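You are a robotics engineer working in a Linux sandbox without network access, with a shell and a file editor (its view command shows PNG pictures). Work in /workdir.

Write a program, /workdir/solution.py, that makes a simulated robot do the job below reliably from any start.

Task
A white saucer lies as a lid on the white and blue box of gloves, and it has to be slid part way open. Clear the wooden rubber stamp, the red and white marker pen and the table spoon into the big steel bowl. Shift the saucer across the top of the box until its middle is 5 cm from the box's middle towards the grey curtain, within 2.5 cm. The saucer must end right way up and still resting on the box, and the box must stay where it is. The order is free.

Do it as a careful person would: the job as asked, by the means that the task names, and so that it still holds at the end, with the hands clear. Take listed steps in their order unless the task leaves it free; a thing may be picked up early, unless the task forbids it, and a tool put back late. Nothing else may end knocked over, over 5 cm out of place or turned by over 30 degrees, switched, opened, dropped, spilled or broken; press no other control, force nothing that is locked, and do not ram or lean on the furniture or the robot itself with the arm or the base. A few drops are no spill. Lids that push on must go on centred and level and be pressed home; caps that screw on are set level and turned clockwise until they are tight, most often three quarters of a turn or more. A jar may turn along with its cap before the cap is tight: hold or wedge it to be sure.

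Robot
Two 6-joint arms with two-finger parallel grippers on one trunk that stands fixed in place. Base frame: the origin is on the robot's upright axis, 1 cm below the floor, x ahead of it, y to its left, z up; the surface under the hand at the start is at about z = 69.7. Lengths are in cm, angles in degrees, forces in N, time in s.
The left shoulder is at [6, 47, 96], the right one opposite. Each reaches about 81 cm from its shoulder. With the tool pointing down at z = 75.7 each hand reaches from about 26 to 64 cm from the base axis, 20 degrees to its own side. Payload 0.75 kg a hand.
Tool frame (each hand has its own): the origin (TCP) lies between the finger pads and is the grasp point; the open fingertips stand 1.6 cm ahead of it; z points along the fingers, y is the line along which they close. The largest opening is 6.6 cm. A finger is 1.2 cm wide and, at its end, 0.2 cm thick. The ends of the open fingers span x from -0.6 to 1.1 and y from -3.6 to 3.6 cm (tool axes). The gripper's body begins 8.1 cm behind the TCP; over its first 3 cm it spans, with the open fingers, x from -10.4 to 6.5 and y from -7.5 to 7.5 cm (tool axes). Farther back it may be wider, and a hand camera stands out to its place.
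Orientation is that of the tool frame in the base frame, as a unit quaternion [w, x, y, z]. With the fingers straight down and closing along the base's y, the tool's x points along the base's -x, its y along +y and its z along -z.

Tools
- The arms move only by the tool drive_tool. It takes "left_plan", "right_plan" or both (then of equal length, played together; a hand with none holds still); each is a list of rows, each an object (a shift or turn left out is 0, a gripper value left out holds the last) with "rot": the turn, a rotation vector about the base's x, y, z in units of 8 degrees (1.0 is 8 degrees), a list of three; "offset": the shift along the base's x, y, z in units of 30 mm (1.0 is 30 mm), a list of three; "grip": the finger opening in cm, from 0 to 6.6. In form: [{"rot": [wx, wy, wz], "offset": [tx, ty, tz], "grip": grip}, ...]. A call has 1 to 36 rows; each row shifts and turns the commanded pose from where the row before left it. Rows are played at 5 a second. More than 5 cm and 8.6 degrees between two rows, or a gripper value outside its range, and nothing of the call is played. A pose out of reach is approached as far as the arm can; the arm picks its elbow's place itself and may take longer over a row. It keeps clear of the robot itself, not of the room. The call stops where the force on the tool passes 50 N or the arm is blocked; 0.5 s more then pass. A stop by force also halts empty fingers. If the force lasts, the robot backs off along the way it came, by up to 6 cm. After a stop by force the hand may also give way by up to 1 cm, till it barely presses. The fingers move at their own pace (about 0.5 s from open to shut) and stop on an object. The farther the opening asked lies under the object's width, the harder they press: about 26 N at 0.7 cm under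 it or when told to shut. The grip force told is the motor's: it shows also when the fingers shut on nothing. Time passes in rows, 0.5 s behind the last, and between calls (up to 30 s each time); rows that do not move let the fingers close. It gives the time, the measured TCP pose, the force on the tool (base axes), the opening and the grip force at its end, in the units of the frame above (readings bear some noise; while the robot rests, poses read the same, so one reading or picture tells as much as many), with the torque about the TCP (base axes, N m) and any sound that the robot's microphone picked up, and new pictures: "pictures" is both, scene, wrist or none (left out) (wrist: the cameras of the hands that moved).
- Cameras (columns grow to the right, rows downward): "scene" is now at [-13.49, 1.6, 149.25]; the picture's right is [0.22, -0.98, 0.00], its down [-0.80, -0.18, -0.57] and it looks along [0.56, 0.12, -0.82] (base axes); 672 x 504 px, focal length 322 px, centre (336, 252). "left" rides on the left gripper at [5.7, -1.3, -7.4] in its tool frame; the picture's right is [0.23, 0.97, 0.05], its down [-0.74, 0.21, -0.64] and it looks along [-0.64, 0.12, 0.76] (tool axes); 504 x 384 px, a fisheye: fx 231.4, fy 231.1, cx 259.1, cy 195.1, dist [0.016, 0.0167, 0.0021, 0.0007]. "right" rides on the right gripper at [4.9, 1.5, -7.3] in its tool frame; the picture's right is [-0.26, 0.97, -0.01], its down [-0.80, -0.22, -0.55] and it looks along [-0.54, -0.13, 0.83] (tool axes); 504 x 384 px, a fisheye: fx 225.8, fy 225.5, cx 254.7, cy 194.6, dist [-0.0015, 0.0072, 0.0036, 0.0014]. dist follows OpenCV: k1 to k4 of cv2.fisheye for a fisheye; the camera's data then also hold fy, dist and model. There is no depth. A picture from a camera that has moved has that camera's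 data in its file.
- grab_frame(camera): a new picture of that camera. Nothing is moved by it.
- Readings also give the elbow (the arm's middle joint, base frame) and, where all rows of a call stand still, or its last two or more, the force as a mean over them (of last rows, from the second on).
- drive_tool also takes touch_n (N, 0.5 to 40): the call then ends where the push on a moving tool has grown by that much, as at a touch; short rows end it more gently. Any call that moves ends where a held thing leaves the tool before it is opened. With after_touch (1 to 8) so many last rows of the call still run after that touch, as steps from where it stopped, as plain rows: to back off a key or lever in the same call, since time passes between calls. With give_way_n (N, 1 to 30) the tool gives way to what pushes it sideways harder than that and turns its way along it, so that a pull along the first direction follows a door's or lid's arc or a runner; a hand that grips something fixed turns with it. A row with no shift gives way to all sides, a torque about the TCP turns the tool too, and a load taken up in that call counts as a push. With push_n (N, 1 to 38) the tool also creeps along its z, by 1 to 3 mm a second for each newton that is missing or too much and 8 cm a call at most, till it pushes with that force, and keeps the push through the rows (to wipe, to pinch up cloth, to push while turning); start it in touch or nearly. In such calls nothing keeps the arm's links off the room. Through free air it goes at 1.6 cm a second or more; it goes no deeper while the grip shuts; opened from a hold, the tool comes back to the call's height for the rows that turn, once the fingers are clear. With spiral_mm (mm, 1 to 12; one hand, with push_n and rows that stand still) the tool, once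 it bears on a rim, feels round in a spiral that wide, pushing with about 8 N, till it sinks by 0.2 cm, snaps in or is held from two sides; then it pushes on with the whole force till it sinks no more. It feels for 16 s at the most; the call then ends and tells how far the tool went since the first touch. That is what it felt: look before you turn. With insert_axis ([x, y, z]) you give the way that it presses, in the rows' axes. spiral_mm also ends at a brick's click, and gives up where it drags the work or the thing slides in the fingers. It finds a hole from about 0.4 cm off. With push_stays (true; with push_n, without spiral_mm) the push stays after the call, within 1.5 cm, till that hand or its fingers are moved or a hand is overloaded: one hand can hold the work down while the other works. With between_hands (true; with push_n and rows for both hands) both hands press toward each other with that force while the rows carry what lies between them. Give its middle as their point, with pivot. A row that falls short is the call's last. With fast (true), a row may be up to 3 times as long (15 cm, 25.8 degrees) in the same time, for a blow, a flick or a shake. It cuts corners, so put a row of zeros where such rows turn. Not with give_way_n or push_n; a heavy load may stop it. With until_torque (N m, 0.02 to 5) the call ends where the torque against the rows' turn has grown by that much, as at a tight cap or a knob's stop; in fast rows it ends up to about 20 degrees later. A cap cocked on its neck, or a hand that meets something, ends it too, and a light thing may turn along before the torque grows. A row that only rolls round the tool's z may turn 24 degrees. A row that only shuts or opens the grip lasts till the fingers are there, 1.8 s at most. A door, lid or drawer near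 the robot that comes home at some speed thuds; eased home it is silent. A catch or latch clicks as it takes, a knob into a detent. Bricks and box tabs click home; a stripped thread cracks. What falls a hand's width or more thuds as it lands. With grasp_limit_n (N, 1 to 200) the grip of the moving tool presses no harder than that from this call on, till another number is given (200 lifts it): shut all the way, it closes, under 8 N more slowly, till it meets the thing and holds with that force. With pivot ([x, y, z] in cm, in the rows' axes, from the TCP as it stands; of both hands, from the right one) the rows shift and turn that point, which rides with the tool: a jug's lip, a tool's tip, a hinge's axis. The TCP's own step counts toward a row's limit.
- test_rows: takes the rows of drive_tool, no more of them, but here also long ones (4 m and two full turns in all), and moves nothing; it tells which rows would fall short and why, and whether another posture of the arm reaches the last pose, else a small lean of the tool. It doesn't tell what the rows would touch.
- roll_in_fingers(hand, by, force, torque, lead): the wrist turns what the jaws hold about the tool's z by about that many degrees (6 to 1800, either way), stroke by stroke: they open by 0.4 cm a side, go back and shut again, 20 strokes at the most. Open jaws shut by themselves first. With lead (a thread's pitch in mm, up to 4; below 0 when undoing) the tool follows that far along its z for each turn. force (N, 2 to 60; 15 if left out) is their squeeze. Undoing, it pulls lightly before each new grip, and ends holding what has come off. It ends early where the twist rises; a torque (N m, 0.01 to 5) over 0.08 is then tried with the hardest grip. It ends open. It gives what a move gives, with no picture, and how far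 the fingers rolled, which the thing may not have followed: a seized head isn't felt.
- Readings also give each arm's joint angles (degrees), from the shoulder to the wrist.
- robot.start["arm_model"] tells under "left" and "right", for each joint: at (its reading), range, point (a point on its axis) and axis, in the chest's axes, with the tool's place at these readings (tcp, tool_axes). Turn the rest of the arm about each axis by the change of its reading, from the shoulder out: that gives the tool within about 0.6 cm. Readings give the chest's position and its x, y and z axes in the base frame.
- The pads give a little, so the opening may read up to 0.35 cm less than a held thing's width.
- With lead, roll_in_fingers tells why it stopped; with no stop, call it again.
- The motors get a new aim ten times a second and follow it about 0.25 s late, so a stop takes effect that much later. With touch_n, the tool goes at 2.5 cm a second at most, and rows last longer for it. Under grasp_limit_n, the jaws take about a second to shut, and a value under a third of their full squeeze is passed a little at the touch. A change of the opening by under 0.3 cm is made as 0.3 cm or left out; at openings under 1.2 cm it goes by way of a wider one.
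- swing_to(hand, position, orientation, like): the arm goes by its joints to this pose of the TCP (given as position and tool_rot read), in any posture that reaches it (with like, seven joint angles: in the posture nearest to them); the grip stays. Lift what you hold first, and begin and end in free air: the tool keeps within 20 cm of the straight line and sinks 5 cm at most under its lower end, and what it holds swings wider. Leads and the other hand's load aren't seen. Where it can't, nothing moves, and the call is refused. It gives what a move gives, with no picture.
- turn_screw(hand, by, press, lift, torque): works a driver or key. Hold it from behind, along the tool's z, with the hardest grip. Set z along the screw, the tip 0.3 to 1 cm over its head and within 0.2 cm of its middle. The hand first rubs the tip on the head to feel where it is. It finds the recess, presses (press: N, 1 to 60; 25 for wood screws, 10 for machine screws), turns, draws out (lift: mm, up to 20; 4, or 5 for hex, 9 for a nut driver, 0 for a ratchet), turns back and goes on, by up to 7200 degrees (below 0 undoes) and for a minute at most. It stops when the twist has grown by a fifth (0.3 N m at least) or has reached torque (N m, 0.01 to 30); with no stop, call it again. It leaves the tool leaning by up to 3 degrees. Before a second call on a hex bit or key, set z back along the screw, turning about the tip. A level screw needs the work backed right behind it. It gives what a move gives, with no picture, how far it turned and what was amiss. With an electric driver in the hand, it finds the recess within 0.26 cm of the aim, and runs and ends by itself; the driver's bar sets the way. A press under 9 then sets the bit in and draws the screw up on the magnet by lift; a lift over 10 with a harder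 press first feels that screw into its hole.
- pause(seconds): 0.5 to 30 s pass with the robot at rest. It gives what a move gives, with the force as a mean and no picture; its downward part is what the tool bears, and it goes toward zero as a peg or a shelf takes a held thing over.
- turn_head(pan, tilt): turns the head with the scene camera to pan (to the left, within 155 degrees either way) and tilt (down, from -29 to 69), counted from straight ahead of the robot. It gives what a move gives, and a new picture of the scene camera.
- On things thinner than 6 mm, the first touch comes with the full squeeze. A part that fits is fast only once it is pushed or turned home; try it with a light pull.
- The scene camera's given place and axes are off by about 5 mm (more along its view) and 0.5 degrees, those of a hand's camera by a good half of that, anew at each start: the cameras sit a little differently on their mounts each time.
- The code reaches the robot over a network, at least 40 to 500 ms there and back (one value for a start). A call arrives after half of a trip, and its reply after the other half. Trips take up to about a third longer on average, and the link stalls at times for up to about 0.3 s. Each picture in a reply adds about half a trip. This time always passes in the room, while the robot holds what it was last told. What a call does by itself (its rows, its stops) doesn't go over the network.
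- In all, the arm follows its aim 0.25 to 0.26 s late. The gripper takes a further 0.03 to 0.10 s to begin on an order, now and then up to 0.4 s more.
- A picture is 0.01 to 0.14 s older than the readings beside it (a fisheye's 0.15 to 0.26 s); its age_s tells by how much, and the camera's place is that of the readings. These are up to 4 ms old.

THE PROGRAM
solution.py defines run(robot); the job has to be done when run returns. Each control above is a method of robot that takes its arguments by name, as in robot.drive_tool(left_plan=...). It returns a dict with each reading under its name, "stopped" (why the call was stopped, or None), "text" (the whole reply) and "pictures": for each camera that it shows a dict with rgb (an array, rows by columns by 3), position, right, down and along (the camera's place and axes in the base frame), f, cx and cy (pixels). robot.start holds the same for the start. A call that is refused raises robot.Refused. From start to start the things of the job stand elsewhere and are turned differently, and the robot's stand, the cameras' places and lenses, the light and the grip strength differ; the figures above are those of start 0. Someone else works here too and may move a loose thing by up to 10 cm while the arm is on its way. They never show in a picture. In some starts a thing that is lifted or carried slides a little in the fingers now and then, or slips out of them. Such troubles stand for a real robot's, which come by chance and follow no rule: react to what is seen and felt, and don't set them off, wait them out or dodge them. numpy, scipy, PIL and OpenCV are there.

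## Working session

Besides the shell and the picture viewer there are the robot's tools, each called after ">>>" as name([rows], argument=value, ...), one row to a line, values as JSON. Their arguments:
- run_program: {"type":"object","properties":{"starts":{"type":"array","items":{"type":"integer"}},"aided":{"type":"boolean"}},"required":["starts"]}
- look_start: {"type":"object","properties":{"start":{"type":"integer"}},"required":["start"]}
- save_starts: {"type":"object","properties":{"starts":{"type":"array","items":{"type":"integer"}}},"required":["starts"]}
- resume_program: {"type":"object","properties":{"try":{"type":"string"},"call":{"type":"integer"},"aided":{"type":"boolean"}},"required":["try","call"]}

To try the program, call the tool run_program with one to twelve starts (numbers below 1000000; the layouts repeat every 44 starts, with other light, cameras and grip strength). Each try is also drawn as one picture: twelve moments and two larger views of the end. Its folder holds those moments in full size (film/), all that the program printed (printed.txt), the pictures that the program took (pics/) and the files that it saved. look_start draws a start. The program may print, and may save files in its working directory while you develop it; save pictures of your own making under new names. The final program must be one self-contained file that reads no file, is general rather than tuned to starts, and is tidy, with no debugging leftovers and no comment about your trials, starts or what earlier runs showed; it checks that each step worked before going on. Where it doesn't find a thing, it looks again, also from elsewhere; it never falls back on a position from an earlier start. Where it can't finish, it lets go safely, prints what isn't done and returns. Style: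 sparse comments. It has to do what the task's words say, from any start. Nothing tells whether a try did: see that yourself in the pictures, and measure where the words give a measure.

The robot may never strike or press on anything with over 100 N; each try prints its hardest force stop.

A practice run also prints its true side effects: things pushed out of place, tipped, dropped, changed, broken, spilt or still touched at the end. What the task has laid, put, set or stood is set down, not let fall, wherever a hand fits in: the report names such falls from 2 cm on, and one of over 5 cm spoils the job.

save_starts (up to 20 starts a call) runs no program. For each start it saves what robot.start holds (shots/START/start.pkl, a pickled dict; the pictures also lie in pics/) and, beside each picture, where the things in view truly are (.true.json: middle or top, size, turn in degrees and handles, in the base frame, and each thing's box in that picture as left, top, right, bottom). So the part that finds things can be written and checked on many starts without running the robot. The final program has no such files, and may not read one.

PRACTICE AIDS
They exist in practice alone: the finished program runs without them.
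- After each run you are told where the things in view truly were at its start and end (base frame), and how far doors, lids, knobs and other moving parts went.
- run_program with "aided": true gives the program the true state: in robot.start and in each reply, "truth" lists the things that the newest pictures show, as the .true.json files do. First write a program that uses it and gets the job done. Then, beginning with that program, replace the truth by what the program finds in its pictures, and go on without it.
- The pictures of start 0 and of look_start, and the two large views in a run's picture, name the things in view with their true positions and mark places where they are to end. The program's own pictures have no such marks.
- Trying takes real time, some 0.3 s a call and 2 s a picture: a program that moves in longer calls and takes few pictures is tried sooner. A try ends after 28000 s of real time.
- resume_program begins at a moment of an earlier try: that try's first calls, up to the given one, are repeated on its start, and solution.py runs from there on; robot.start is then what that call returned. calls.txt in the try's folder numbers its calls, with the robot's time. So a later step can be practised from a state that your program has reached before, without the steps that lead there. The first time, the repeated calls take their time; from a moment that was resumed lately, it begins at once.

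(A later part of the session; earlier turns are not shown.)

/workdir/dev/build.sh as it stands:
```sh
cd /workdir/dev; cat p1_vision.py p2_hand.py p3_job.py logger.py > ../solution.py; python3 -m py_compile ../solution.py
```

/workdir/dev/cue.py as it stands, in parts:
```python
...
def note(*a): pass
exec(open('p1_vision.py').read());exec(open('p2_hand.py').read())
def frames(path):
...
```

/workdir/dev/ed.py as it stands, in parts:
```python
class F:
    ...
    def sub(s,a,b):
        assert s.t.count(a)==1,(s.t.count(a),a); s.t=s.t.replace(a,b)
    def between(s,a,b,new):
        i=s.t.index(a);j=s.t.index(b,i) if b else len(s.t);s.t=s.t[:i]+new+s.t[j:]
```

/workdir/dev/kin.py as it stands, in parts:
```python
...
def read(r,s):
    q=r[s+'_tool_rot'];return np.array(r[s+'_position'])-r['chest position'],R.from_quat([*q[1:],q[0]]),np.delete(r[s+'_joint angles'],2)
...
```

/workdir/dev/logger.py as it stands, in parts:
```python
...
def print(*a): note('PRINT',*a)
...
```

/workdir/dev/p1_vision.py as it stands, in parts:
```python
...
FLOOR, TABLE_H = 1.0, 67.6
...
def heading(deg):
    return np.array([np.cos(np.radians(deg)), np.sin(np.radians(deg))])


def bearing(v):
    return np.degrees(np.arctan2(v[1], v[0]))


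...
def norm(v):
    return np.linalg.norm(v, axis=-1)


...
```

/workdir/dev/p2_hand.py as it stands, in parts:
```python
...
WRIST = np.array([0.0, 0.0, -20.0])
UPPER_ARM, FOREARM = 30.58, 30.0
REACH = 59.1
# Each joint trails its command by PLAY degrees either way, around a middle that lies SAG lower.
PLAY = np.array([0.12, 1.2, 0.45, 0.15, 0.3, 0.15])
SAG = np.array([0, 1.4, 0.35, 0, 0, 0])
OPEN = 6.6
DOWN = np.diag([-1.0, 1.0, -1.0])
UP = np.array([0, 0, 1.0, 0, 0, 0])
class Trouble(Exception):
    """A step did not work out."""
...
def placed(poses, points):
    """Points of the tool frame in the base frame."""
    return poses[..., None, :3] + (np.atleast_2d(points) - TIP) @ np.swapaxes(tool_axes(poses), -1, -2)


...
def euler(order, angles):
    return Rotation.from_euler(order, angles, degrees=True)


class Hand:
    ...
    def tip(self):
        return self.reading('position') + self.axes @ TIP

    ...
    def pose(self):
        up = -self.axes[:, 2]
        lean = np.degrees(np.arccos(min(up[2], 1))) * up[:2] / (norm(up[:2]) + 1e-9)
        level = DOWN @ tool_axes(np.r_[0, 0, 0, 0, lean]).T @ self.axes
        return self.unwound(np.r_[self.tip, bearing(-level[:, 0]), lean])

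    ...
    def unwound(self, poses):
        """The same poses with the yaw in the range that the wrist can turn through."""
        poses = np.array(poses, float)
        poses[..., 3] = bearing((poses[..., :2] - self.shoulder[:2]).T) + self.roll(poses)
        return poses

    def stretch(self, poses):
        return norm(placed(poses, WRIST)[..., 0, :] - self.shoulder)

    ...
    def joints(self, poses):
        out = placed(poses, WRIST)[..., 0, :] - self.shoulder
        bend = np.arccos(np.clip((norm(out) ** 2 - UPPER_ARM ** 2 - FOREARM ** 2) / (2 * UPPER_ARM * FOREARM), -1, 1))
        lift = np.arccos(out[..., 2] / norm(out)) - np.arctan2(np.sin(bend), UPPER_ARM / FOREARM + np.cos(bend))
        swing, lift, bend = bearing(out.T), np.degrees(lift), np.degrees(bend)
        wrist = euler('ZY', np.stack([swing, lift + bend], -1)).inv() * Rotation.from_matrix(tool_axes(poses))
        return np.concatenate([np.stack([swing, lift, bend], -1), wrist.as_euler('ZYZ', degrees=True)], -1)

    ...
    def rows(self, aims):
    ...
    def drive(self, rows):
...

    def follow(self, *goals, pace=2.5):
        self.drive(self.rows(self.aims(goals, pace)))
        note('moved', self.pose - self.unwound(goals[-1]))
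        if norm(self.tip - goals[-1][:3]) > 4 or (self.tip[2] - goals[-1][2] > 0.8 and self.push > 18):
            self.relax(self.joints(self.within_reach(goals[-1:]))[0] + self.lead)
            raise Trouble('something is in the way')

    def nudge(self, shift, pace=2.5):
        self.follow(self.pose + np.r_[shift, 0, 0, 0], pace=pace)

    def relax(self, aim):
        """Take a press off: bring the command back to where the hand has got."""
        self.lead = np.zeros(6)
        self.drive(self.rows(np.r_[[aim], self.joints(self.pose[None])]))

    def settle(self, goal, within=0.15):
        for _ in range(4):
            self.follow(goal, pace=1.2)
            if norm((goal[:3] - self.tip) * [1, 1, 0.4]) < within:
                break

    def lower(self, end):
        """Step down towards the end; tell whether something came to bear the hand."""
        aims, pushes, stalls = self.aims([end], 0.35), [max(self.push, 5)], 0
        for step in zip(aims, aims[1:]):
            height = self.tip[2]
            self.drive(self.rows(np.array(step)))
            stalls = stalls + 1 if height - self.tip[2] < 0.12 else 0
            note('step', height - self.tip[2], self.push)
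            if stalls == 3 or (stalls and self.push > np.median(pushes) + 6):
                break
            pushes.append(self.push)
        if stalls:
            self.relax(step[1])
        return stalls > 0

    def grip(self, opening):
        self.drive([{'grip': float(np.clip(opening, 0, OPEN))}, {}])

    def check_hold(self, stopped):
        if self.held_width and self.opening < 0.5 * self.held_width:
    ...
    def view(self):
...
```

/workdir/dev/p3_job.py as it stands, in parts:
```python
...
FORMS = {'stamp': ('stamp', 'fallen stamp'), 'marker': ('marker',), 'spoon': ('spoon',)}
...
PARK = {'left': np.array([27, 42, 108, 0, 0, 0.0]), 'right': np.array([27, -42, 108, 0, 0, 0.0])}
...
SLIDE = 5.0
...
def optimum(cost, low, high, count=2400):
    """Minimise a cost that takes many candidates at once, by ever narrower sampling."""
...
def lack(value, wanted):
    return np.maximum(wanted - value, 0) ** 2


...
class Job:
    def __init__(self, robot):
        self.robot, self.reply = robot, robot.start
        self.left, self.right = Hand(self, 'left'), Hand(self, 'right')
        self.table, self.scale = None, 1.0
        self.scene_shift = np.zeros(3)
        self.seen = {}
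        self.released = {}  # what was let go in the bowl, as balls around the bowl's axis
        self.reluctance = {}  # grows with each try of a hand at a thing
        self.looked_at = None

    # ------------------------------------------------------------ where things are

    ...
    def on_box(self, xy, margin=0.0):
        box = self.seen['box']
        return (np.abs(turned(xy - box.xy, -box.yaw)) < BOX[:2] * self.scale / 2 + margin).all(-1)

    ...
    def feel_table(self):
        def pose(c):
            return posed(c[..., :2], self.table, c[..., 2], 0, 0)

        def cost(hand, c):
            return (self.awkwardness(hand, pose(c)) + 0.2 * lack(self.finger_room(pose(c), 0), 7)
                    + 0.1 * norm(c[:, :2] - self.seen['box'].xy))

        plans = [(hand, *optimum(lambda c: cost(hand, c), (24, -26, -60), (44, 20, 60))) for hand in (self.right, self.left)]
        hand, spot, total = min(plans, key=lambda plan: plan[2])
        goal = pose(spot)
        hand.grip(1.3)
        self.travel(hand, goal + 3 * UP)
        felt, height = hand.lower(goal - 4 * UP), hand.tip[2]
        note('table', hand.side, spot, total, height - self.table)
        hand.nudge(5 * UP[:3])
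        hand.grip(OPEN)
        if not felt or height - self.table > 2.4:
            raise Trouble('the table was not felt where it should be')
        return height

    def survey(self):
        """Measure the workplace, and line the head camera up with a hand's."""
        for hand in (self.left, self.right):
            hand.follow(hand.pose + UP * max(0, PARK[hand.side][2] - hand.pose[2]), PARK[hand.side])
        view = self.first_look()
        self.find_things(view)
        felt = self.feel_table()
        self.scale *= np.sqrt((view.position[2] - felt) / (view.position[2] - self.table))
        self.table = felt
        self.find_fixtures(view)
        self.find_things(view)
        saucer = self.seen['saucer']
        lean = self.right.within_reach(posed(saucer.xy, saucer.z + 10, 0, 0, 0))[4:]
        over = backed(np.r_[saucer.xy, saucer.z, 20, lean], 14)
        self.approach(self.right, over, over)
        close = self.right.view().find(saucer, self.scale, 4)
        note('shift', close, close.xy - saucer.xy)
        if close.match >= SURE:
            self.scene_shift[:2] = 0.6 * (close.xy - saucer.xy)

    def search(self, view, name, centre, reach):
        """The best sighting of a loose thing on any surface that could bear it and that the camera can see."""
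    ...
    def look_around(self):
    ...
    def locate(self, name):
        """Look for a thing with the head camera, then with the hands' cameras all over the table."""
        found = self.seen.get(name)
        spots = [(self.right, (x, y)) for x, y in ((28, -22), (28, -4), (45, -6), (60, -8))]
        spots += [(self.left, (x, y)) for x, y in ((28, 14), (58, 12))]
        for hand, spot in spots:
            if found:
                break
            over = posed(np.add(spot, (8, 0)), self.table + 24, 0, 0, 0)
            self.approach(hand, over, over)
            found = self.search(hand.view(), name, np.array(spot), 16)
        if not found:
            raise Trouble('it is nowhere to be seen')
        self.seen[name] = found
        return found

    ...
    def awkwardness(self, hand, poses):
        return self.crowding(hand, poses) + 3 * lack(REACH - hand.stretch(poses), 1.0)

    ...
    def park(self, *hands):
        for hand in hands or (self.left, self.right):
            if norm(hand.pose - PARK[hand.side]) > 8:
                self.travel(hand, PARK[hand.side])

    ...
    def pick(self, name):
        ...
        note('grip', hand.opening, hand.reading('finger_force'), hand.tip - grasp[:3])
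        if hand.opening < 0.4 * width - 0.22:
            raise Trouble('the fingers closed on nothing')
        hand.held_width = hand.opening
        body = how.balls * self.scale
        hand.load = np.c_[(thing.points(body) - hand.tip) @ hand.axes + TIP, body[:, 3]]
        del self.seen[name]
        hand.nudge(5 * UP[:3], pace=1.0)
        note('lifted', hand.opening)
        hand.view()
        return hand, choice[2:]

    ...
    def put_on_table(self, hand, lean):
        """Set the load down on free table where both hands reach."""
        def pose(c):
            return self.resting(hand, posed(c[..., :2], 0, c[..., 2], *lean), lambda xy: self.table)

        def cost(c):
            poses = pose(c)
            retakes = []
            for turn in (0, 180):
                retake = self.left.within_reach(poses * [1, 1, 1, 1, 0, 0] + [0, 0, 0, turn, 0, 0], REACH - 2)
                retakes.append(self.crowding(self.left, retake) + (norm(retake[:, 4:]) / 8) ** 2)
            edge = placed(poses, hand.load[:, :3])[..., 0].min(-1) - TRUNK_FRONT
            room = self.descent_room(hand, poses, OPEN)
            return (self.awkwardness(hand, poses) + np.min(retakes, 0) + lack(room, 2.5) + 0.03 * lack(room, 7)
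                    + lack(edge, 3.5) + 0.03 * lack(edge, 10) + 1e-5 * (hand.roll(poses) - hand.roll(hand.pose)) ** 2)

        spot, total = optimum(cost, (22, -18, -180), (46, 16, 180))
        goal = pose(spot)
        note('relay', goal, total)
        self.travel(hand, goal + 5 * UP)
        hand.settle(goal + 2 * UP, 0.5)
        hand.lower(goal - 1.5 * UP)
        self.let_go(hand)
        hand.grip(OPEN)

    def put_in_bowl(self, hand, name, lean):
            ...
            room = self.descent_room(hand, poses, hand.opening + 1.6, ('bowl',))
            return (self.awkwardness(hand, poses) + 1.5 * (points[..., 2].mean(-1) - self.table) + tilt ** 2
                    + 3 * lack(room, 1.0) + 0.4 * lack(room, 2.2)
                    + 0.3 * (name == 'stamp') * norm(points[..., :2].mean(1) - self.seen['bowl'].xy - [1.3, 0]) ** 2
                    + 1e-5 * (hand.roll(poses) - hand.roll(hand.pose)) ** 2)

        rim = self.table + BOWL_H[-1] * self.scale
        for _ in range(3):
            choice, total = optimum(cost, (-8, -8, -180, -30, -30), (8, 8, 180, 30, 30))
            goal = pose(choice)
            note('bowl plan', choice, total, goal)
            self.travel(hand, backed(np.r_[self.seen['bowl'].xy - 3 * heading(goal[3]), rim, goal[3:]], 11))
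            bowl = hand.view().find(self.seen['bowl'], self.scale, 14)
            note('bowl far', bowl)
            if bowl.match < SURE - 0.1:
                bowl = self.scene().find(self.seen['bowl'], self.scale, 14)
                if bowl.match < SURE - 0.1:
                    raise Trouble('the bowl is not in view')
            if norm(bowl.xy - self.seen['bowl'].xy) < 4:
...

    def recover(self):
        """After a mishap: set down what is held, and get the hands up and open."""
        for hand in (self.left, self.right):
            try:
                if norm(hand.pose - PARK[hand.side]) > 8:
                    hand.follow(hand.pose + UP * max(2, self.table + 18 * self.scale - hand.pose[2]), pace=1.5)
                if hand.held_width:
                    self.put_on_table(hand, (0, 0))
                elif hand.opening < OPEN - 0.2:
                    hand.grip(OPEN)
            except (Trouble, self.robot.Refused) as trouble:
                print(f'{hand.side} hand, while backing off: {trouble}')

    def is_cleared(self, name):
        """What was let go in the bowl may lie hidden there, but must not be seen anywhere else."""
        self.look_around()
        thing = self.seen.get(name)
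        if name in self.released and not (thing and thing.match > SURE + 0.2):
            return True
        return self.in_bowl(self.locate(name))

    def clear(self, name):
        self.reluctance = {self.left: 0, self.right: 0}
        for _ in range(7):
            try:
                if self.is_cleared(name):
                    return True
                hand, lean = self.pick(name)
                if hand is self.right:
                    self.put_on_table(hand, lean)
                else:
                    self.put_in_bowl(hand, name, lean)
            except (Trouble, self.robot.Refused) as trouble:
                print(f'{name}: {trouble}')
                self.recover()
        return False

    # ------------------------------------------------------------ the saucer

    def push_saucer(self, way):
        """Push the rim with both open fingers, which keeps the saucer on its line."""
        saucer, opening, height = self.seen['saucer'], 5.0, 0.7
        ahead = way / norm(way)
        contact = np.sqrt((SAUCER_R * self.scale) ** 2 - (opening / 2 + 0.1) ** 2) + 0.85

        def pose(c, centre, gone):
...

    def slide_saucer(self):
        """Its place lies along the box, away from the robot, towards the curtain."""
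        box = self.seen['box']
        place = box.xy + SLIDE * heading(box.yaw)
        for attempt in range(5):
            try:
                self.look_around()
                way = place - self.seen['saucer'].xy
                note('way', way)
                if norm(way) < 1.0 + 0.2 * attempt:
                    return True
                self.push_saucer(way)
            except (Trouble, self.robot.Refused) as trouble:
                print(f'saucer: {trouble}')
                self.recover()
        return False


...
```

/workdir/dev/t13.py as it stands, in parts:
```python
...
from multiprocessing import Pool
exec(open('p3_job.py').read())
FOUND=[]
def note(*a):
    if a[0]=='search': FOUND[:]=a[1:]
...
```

View /workdir/dev/m.png

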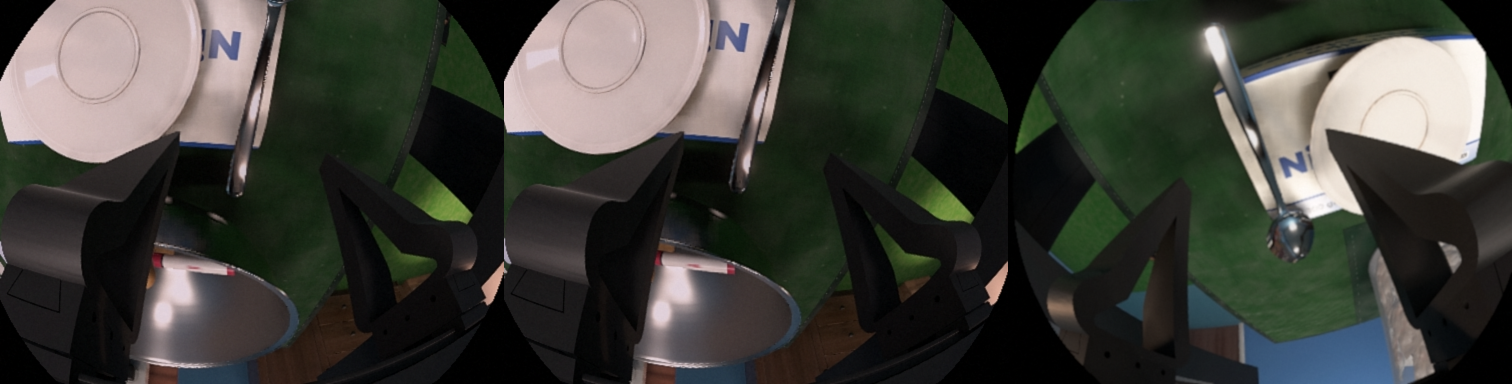

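```bash
cd /workdir/dev; cat ed.py; python3 - <<'E'
from ed import F
with F('p2_hand.py') as f:
    f.sub("REACH = 59.1\n","REACH, LIFT_END, SWING_END = 59.1, 69.5, 70.0\n")
    f.between("    def stretch(self, poses):","        wrist = euler('ZY'",'''    def arm(self, poses):
        """The wrist's distance from the shoulder, and the arm's swing, lift and bend."""
        out = placed(poses, WRIST)[..., 0, :] - self.shoulder
        bend = np.arccos(np.clip((norm(out) ** 2 - UPPER_ARM ** 2 - FOREARM ** 2) / (2 * UPPER_ARM * FOREARM), -1, 1))
        lift = np.arccos(out[..., 2] / norm(out)) - np.arctan2(np.sin(bend), UPPER_ARM / FOREARM + np.cos(bend))
        return norm(out), bearing(out.T), np.degrees(lift), np.degrees(bend)

    def overreach(self, poses):
        """By about how many cm the wrist is too far out for the arm, and too far across for the trunk."""
        stretch, swing, lift, _ = self.arm(poses)
        return np.maximum(stretch - REACH, (lift - LIFT_END) / 3), np.abs(swing) - SWING_END

    def within_reach(self, poses, margin=0):
        """The same poses, leaning as far as the arm's limits demand."""
        poses = np.array(poses, float)
        home = self.shoulder[:2] - poses[..., :2]
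        home /= norm(home)[..., None]
        for _ in range(12):
            out, across = np.clip(np.add(self.overreach(poses), margin), 0, 2)[..., None]
            poses[..., 4:] += 2 * (home * out + [1, 0] * across)
        return poses

    def joints(self, poses):
        _, swing, lift, bend = self.arm(poses)
''')
E
sed -n 88,125p p2_hand.py
```

```text
class F:
    def __init__(s,p): s.p='/workdir/dev/'+p; s.t=open(s.p).read()
    def __enter__(s): return s
    def __exit__(s,e,*a):
        if e is None: open(s.p,'w').write(s.t)
    def sub(s,a,b):
        assert s.t.count(a)==1,(s.t.count(a),a); s.t=s.t.replace(a,b)
    def between(s,a,b,new):
        i=s.t.index(a);j=s.t.index(b,i) if b else len(s.t);s.t=s.t[:i]+new+s.t[j:]
        return self.unwound(np.r_[self.tip, bearing(-level[:, 0]), lean])

    def roll(self, poses):
        return wrap(poses[..., 3] - bearing((poses[..., :2] - self.shoulder[:2]).T))

    def unwound(self, poses):
        """The same poses with the yaw in the range that the wrist can turn through."""
        poses = np.array(poses, float)
        poses[..., 3] = bearing((poses[..., :2] - self.shoulder[:2]).T) + self.roll(poses)
        return poses

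    def arm(self, poses):
        """The wrist's distance from the shoulder, and the arm's swing, lift and bend."""
        out = placed(poses, WRIST)[..., 0, :] - self.shoulder
        bend = np.arccos(np.clip((norm(out) ** 2 - UPPER_ARM ** 2 - FOREARM ** 2) / (2 * UPPER_ARM * FOREARM), -1, 1))
        lift = np.arccos(out[..., 2] / norm(out)) - np.arctan2(np.sin(bend), UPPER_ARM / FOREARM + np.cos(bend))
        return norm(out), bearing(out.T), np.degrees(lift), np.degrees(bend)

    def overreach(self, poses):
        """By about how many cm the wrist is too far out for the arm, and too far across for the trunk."""
        stretch, swing, lift, _ = self.arm(poses)
        return np.maximum(stretch - REACH, (lift - LIFT_END) / 3), np.abs(swing) - SWING_END

    def within_reach(self, poses, margin=0):
        """The same poses, leaning as far as the arm's limits demand."""
        poses = np.array(poses, float)
        home = self.shoulder[:2] - poses[..., :2]
        home /= norm(home)[..., None]
        for _ in range(12):
            out, across = np.clip(np.add(self.overreach(poses), margin), 0, 2)[..., None]
            poses[..., 4:] += 2 * (home * out + [1, 0] * across)
        return poses

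    def joints(self, poses):
        _, swing, lift, bend = self.arm(poses)
        wrist = euler('ZY', np.stack([swing, lift + bend], -1)).inv() * Rotation.from_matrix(tool_axes(poses))
        return np.concatenate([np.stack([swing, lift, bend], -1), wrist.as_euler('ZYZ', degrees=True)], -1)
```

```bash
cd /workdir/dev; python3 - <<'E'
from ed import F
with F('p2_hand.py') as f:
    f.between("    def follow(self","    def settle(",'''    def follow(self, *goals, pace=2.5):
        aims = self.aims(goals, pace)
        self.drive(self.rows(aims))
        note('moved', self.pose - self.unwound(goals[-1]))
        if norm(self.tip - goals[-1][:3]) > 4 or (self.tip[2] - goals[-1][2] > 0.8 and self.push > 18):
            self.lead = np.zeros(6)
            self.drive(self.rows(np.r_[aims[-1:], self.joints(self.pose[None])]))
            raise Trouble('something is in the way')

    def nudge(self, shift, pace=2.5):
        self.follow(self.pose + np.r_[shift, 0, 0, 0], pace=pace)

''')
    f.between("    def lower(self","    def grip(",'''    def lower(self, end):
        """Step down towards the end, easing off if something comes to bear the hand; tell whether it did."""
        aims, pushes, stalls = self.aims([end], 0.35), [max(self.push, 5)], 0
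        for step in range(1, len(aims)):
            height = self.tip[2]
            self.drive(self.rows(aims[step - 1:step + 1]))
            stalls = stalls + 1 if height - self.tip[2] < 0.12 else 0
            note('step', height - self.tip[2], self.push)
            if stalls == 3 or (stalls and self.push > np.median(pushes) + 6):
                break
            pushes.append(self.push)
        if stalls:
            slack = self.lead * LIFT
            self.lead = self.lead - slack
            self.drive(self.rows(np.array([aims[step], aims[step - stalls] - slack])))
            note('eased', self.tip[2] - height, self.push)
        return stalls > 0

''')
    f.sub("OPEN = 6.6\n","LIFT = np.array([0, 1, 0, 0, 0, 0])\nOPEN = 6.6\n")
with F('p3_job.py') as f:
    f.sub("3 * lack(REACH - hand.stretch(poses), 1.0)","3 * lack(-np.maximum(*hand.overreach(poses)), 1.0)")
    f.sub("REACH - 2)","1.5)")
    f.sub("        note('lifted', hand.opening)\n        hand.view()\n","        note('lifted', hand.opening)\n")
    f.sub("        hand.view()\n        self.released","        self.released")
    f.sub("        hand.grip(OPEN)\n        hand.view()\n","        hand.grip(OPEN)\n")
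    f.sub("hand, spot, total = min(","hand, spot, _ = min(")
    f.sub("note('table', hand.side, spot, total,","note('table', hand.side, spot,")
    f.sub("spot, total = optimum(","spot, _ = optimum(")
    f.sub("note('relay', goal, total)","note('relay', goal)")
    f.sub("choice, total = optimum(cost, (-8","choice, _ = optimum(cost, (-8")
    f.sub("note('bowl plan', choice, total, goal)","note('bowl plan', choice, goal)")
    f.between("    def clear(self, name):","    # ------------------------------------------------------------ the saucer",'''    def persist(self, subject, step, tries):
        """Repeat a step until it reports its aim reached, recovering from mishaps on the way."""
        for _ in range(tries):
            try:
                if step():
                    return True
            except (Trouble, self.robot.Refused) as trouble:
                print(f'{subject}: {trouble}')
                self.recover()
        return False

    def carry(self, name):
        """Bring a thing one stage nearer to the bowl; tell whether it was there already."""
        if self.is_cleared(name):
            return True
        hand, lean = self.pick(name)
        if hand is self.right:
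            self.put_on_table(hand, lean)
        else:
            self.put_in_bowl(hand, name, lean)
        return False

    def clear(self, name):
        self.reluctance = {self.left: 0, self.right: 0}
        return self.persist(name, lambda: self.carry(name), 7)

''')
    f.between("    def slide_saucer(self):",None,'''    def place_saucer(self, tolerance):
        """Push the saucer towards its place; tell whether it was there already."""
        way = self.saucer_way()
        if norm(way) < tolerance:
            return True
        if any(self.on_box(self.seen[name].xy, 1) for name in FORMS.keys() & self.seen.keys() - self.released.keys()):
            raise Trouble('loose things on the box are in its way')
        self.push_saucer(way)
        return False
''')
E
sed -n '/def push_saucer/,$p' p3_job.py | tail -30
```

```text
        hand.settle(pose(choice, saucer.xy, -1.2) + 4 * UP, 0.5)
        close = hand.view().find(saucer, self.scale, 3)
        note('saucer near', close)
        if close.match < SURE - 0.1:
            raise Trouble('the saucer is no longer there')
        hand.grip(opening)
        start = pose(choice, close.xy, -1.2)
        hand.settle(start + 1.5 * UP, 0.3)
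        above = 0
        if self.on_box(pose(choice, saucer.xy, -1.2)[:2], -1.0):
            start[2] = self.box_top
            felt, above = hand.lower(start - 2.3 * UP), hand.tip[2] - start[2]
            if not felt or above > 1.3:
                raise Trouble("the box's top was not felt where it should be")
        hand.settle(pose(choice, close.xy, -1.2) + above * UP, 0.2)
        for gone in np.linspace(-1.2, norm(way), int(norm(way) + 1.2) + 2)[1:]:
            hand.follow(pose(choice, close.xy, gone) + above * UP, pace=0.5)
        hand.nudge(np.r_[-1.5 * ahead, 1.5], pace=0.7)
        hand.nudge(7 * UP[:3])
        hand.grip(OPEN)

    def place_saucer(self, tolerance):
        """Push the saucer towards its place; tell whether it was there already."""
        way = self.saucer_way()
        if norm(way) < tolerance:
            return True
        if any(self.on_box(self.seen[name].xy, 1) for name in FORMS.keys() & self.seen.keys() - self.released.keys()):
            raise Trouble('loose things on the box are in its way')
        self.push_saucer(way)
        return False
```

```bash
cd /workdir; ls; ls shots | tr '\n' ' '; python3 - <<'E'
import json,glob
for s in range(20):
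    for f in glob.glob(f'/workdir/shots/{s}/pics/*scene*.true.json'):
        T=json.load(open(f)); T=T if isinstance(T,list) else T.get('things',T)
        print(s,[(t['name'][:8],t.get('centre',t.get('top')),t.get('yaw')) for t in T if 'curtain' in t['name'] or 'box of' in t['name'] or 'table' in t['name']])
print([t['name'] for t in T])
E
```

```text
__pycache__
dev
pics
runs
shots
solution.py
start0
0 1 10 11 12 13 14 15 16 17 18 19 2 3 4 5 6 7 8 9 0 [('box of n', [37.7, -9.4, 72.8], 1.0)]
1 [('box of n', [40.8, 2.3, 78.6], 0.0)]
2 [('box of n', [50.0, -12.2, 76.6], -3.0)]
3 [('box of n', [51.3, -12.9, 72.3], -1.0)]
4 [('box of n', [51.7, -4.6, 77.6], -5.0)]
5 [('box of n', [33.0, -9.6, 73.7], -2.0)]
6 [('box of n', [51.1, -14.5, 72.0], 0.0)]
7 [('box of n', [40.9, -10.8, 77.6], -5.0)]
8 [('box of n', [35.1, -6.4, 77.8], -1.0)]
9 [('box of n', [33.6, -13.0, 77.6], 0.0)]
10 [('box of n', [43.9, -4.6, 78.5], 0.0)]
11 [('box of n', [45.4, -7.1, 78.9], -4.0)]
12 [('box of n', [43.8, -15.3, 70.8], -4.0)]
13 [('box of n', [39.2, -18.9, 72.5], -7.0)]
14 [('box of n', [38.9, 0.5, 71.5], 4.0)]
15 [('box of n', [53.9, -7.4, 77.0], -4.0)]
16 [('box of n', [50.6, -7.5, 71.6], -3.0)]
17 [('box of n', [32.2, -11.0, 72.5], 0.0)]
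18 [('box of n', [39.4, 0.9, 69.1], 5.0)]
19 [('box of n', [47.4, -6.1, 70.4], -4.0)]
['rubber stamp', 'mixing bowl', 'marker pen', 'spoon', 'saucer', 'box of nitrile gloves', 'mixed cracker bag', 'mixed cracker bag', 'mixed cracker bag', 'mixed cracker bag', 'mixed cracker bag', 'mixed cracker bag', 'mixed cracker bag', 'mixed cracker bag', 'mixed cracker bag', 'mixed cracker bag']
```

View /workdir/start0/pics/000_scene.png

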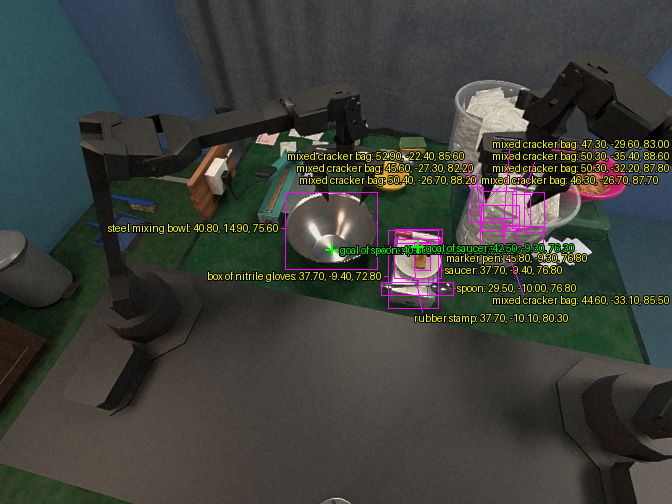

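```bash
cd /workdir/dev; python3 - <<'E'
from ed import F
with F('p3_job.py') as f:
    f.between("    def place_saucer(self",None,'''    def place_saucer(self):
        """Push the saucer towards its place; tell whether it was there already."""
        self.look_around()
        way = self.saucer_place - self.seen['saucer'].xy
        note('way', way)
        if norm(way) < min(0.8 + 0.25 * self.pushes, 1.8):
            return True
        self.pushes += 1
        self.push_saucer(way)
        return False

    def slide_saucer(self):
        """Its place lies along the box, away from the robot, towards the curtain."""
        if any(self.on_box(self.seen[name].xy, 1) for name in FORMS if name in self.seen and name not in self.released):
            print('saucer: loose things on the box are in its way')
            return False
        if not self.pushes:
            self.saucer_place = self.seen['box'].xy + SLIDE * heading(self.seen['box'].yaw)
        return self.persist('saucer', self.place_saucer, 5)


def run(robot):
    job = Job(robot)
    if not job.persist('survey', job.survey, 3):
        print('Not done: nothing was cleared and the saucer was not slid.')
        return
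    # The second round checks the first, and makes good what it finds amiss.
    for _ in range(2):
        undone = [f'the {name} is not in the bowl' for name in FORMS if not job.clear(name)]
        if not job.slide_saucer():
            undone.append('the saucer is not in its place')
    if not job.persist('parking', job.retire, 3):
        undone.append('the hands are not clear')
    print(f"Not done: {'; '.join(undone)}." if undone else 'Done.')
''')
    f.sub("        self.looked_at = None\n","        self.looked_at = None\n        self.saucer_place, self.pushes = None, 0\n")
    f.sub("            self.scene_shift[:2] = 0.6 * (close.xy - saucer.xy)\n","            self.scene_shift[:2] = 0.6 * (close.xy - saucer.xy)\n        return True\n")
    f.between("    def recover(self):","    def is_cleared(",'''    def free_hands(self):
        """Set down what is held, and get the hands up and open."""
        for hand in (self.left, self.right):
            if norm(hand.pose - PARK[hand.side]) > 8:
                hand.follow(hand.pose + UP * max(2, self.table + 18 * self.scale - hand.pose[2]), pace=1.5)
            if hand.held_width:
                self.put_on_table(hand, (0, 0))
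            elif hand.opening < OPEN - 0.2:
                hand.grip(OPEN)

    def retire(self):
        self.free_hands()
        self.park()
        return True

''')
    f.between("    def persist(self","    def carry(",'''    def persist(self, subject, step, tries):
        """Repeat a step until it reports its aim reached, recovering from mishaps on the way."""
        for _ in range(tries):
            try:
                if self.upset:
                    self.free_hands()
                    self.upset = False
                if step():
                    return True
            except (Trouble, self.robot.Refused) as trouble:
                print(f'{subject}: {trouble}')
                self.upset = True
        return False

''')
    f.sub("        self.looked_at = None\n","        self.looked_at, self.upset = None, False\n")
    f.sub("self.table, self.scale = None, 1.0","self.table, self.scale = FLOOR + TABLE_H, 1.0")
E
sh build.sh; grep -n "recover" p3_job.py; python3 - <<'E'
import pickle,glob
for p in sorted(glob.glob('/workdir/runs/01[1-3]*/notes.txt')):
    L=open(p).read().split('\n')
    last=[l for l in L if l.split(' ')[1:2] in(['search'],['update'])][-6:]
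    import re
    print(p.split('/')[-2],' | '.join(' '.join(m[0][:2]+m[1] for m in re.findall(r'<(\w+).*? m([-\d.]+)>',l)) for l in last))
E
```

```text
554:        """Repeat a step until it reports its aim reached, recovering from mishaps on the way."""
011_start10 bo0.82 | bo0.76 | sa0.86 | st0.35 fa0.39 st0.18 fa0.23 st0.10 fa0.10 st0.70 fa0.68 | ma0.35 ma0.34 ma0.24 ma0.69 | sp0.55 sp0.45 sp0.17
011_start11 bo0.79 | bo0.73 | sa0.89 | st0.32 fa0.30 st0.17 fa0.21 st0.09 fa0.10 st0.42 fa0.39 | ma0.27 ma0.34 ma0.22 ma0.63 | sp0.46 sp0.41 sp0.20
011_start7 bo0.84 | bo0.78 | sa0.93 | st0.29 fa0.31 st0.22 fa0.22 st0.09 fa0.11 st0.60 fa0.59 | ma0.37 ma0.44 ma0.24 ma0.50 | sp0.52 sp0.41 sp0.22
011_start8 bo0.86 | bo0.79 | sa0.93 | st0.27 fa0.26 st0.18 fa0.25 st0.09 fa0.11 st0.67 fa0.88 | ma0.32 ma0.37 ma0.26 ma0.70 | sp0.52 sp0.38 sp0.21
011_start9 bo0.86 | bo0.75 | sa0.94 | st0.29 fa0.31 st0.22 fa0.24 st0.14 fa0.20 st0.68 fa0.58 | ma0.41 ma0.37 ma0.29 ma0.42 | sp0.53 sp0.54 sp0.25
012_start12 bo0.90 | bo0.78 | sa0.94 | st0.40 fa0.41 st0.21 fa0.22 st0.09 fa0.15 st0.78 fa0.72 | ma0.46 ma0.37 ma0.26 ma0.73 | sp0.56 sp0.50 sp0.27
012_start13 bo0.85 | bo0.78 | sa0.92 | st0.37 fa0.45 st0.20 fa0.23 st0.14 fa0.16 st0.77 fa0.88 | ma0.40 ma0.37 ma0.26 ma0.80 | sp0.58 sp0.60 sp0.29
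012_start14 bo0.85 | bo0.79 | sa0.93 | st0.39 fa0.43 st0.21 fa0.21 st0.07 fa0.16 st0.74 fa0.67 | ma0.36 ma0.39 ma0.25 ma0.70 | sp0.59 sp0.48 sp0.23
012_start15 bo0.81 | bo0.76 | sa0.83 | st0.26 fa0.35 st0.32 fa0.30 st0.29 fa0.14 st0.67 fa0.66 | ma0.25 ma0.37 ma0.26 ma0.57 | sp0.55 sp0.50 sp0.22
012_start16 bo0.89 | bo0.75 | sa0.96 | st0.36 fa0.35 st0.20 fa0.25 st0.10 fa0.19 st0.66 fa0.67 | ma0.35 ma0.40 ma0.26 ma0.63 | sp0.57 sp0.83 sp0.34
012_start17 bo0.84 | bo0.65 | sa0.97 | st0.33 fa0.31 st0.22 fa0.24 st0.12 fa0.15 st0.61 fa0.65 | ma0.43 ma0.37 ma0.27 ma0.70 | sp0.58 sp0.46 sp0.29
012_start18 bo0.84 | bo0.74 | sa0.79 | st0.08 fa0.16 st0.17 fa0.19 st0.09 fa0.11 st0.60 fa0.60 | ma0.40 ma0.32 ma0.26 ma0.56 | sp0.49 sp0.45 sp0.13
012_start19 bo0.88 | bo0.78 | sa0.95 | st0.35 fa0.44 st0.19 fa0.24 st0.11 fa0.14 st0.63 fa0.82 | ma0.40 ma0.37 ma0.32 ma0.75 | sp0.48 sp0.52 sp0.28
013_start12 bo0.91 | bo0.78 | sa0.94 | st0.38 fa0.41 st0.19 fa0.22 st0.07 fa0.14 st0.69 fa0.62 | ma0.39 ma0.38 ma0.26 ma0.70 | sp0.53 sp0.51 sp0.22
013_start13 bo0.86 | bo0.78 | sa0.93 | st0.36 fa0.45 st0.17 fa0.24 st0.12 fa0.20 st0.70 fa0.70 | ma0.33 ma0.39 ma0.28 ma0.77 | sp0.57 sp0.57 sp0.24
013_start15 bo0.83 | bo0.76 | sa0.84 | st0.24 fa0.29 st0.30 fa0.35 st0.29 fa0.15 st0.70 fa0.56 | ma0.39 ma0.38 ma0.25 ma0.54 | sp0.54 sp0.38 sp0.20
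013_start16 bo0.87 | bo0.77 | sa0.94 | st0.34 fa0.37 st0.23 fa0.22 st0.11 fa0.11 st0.73 fa0.63 | ma0.36 ma0.44 ma0.25 ma0.40 | sp0.47 sp0.50 sp0.24
```

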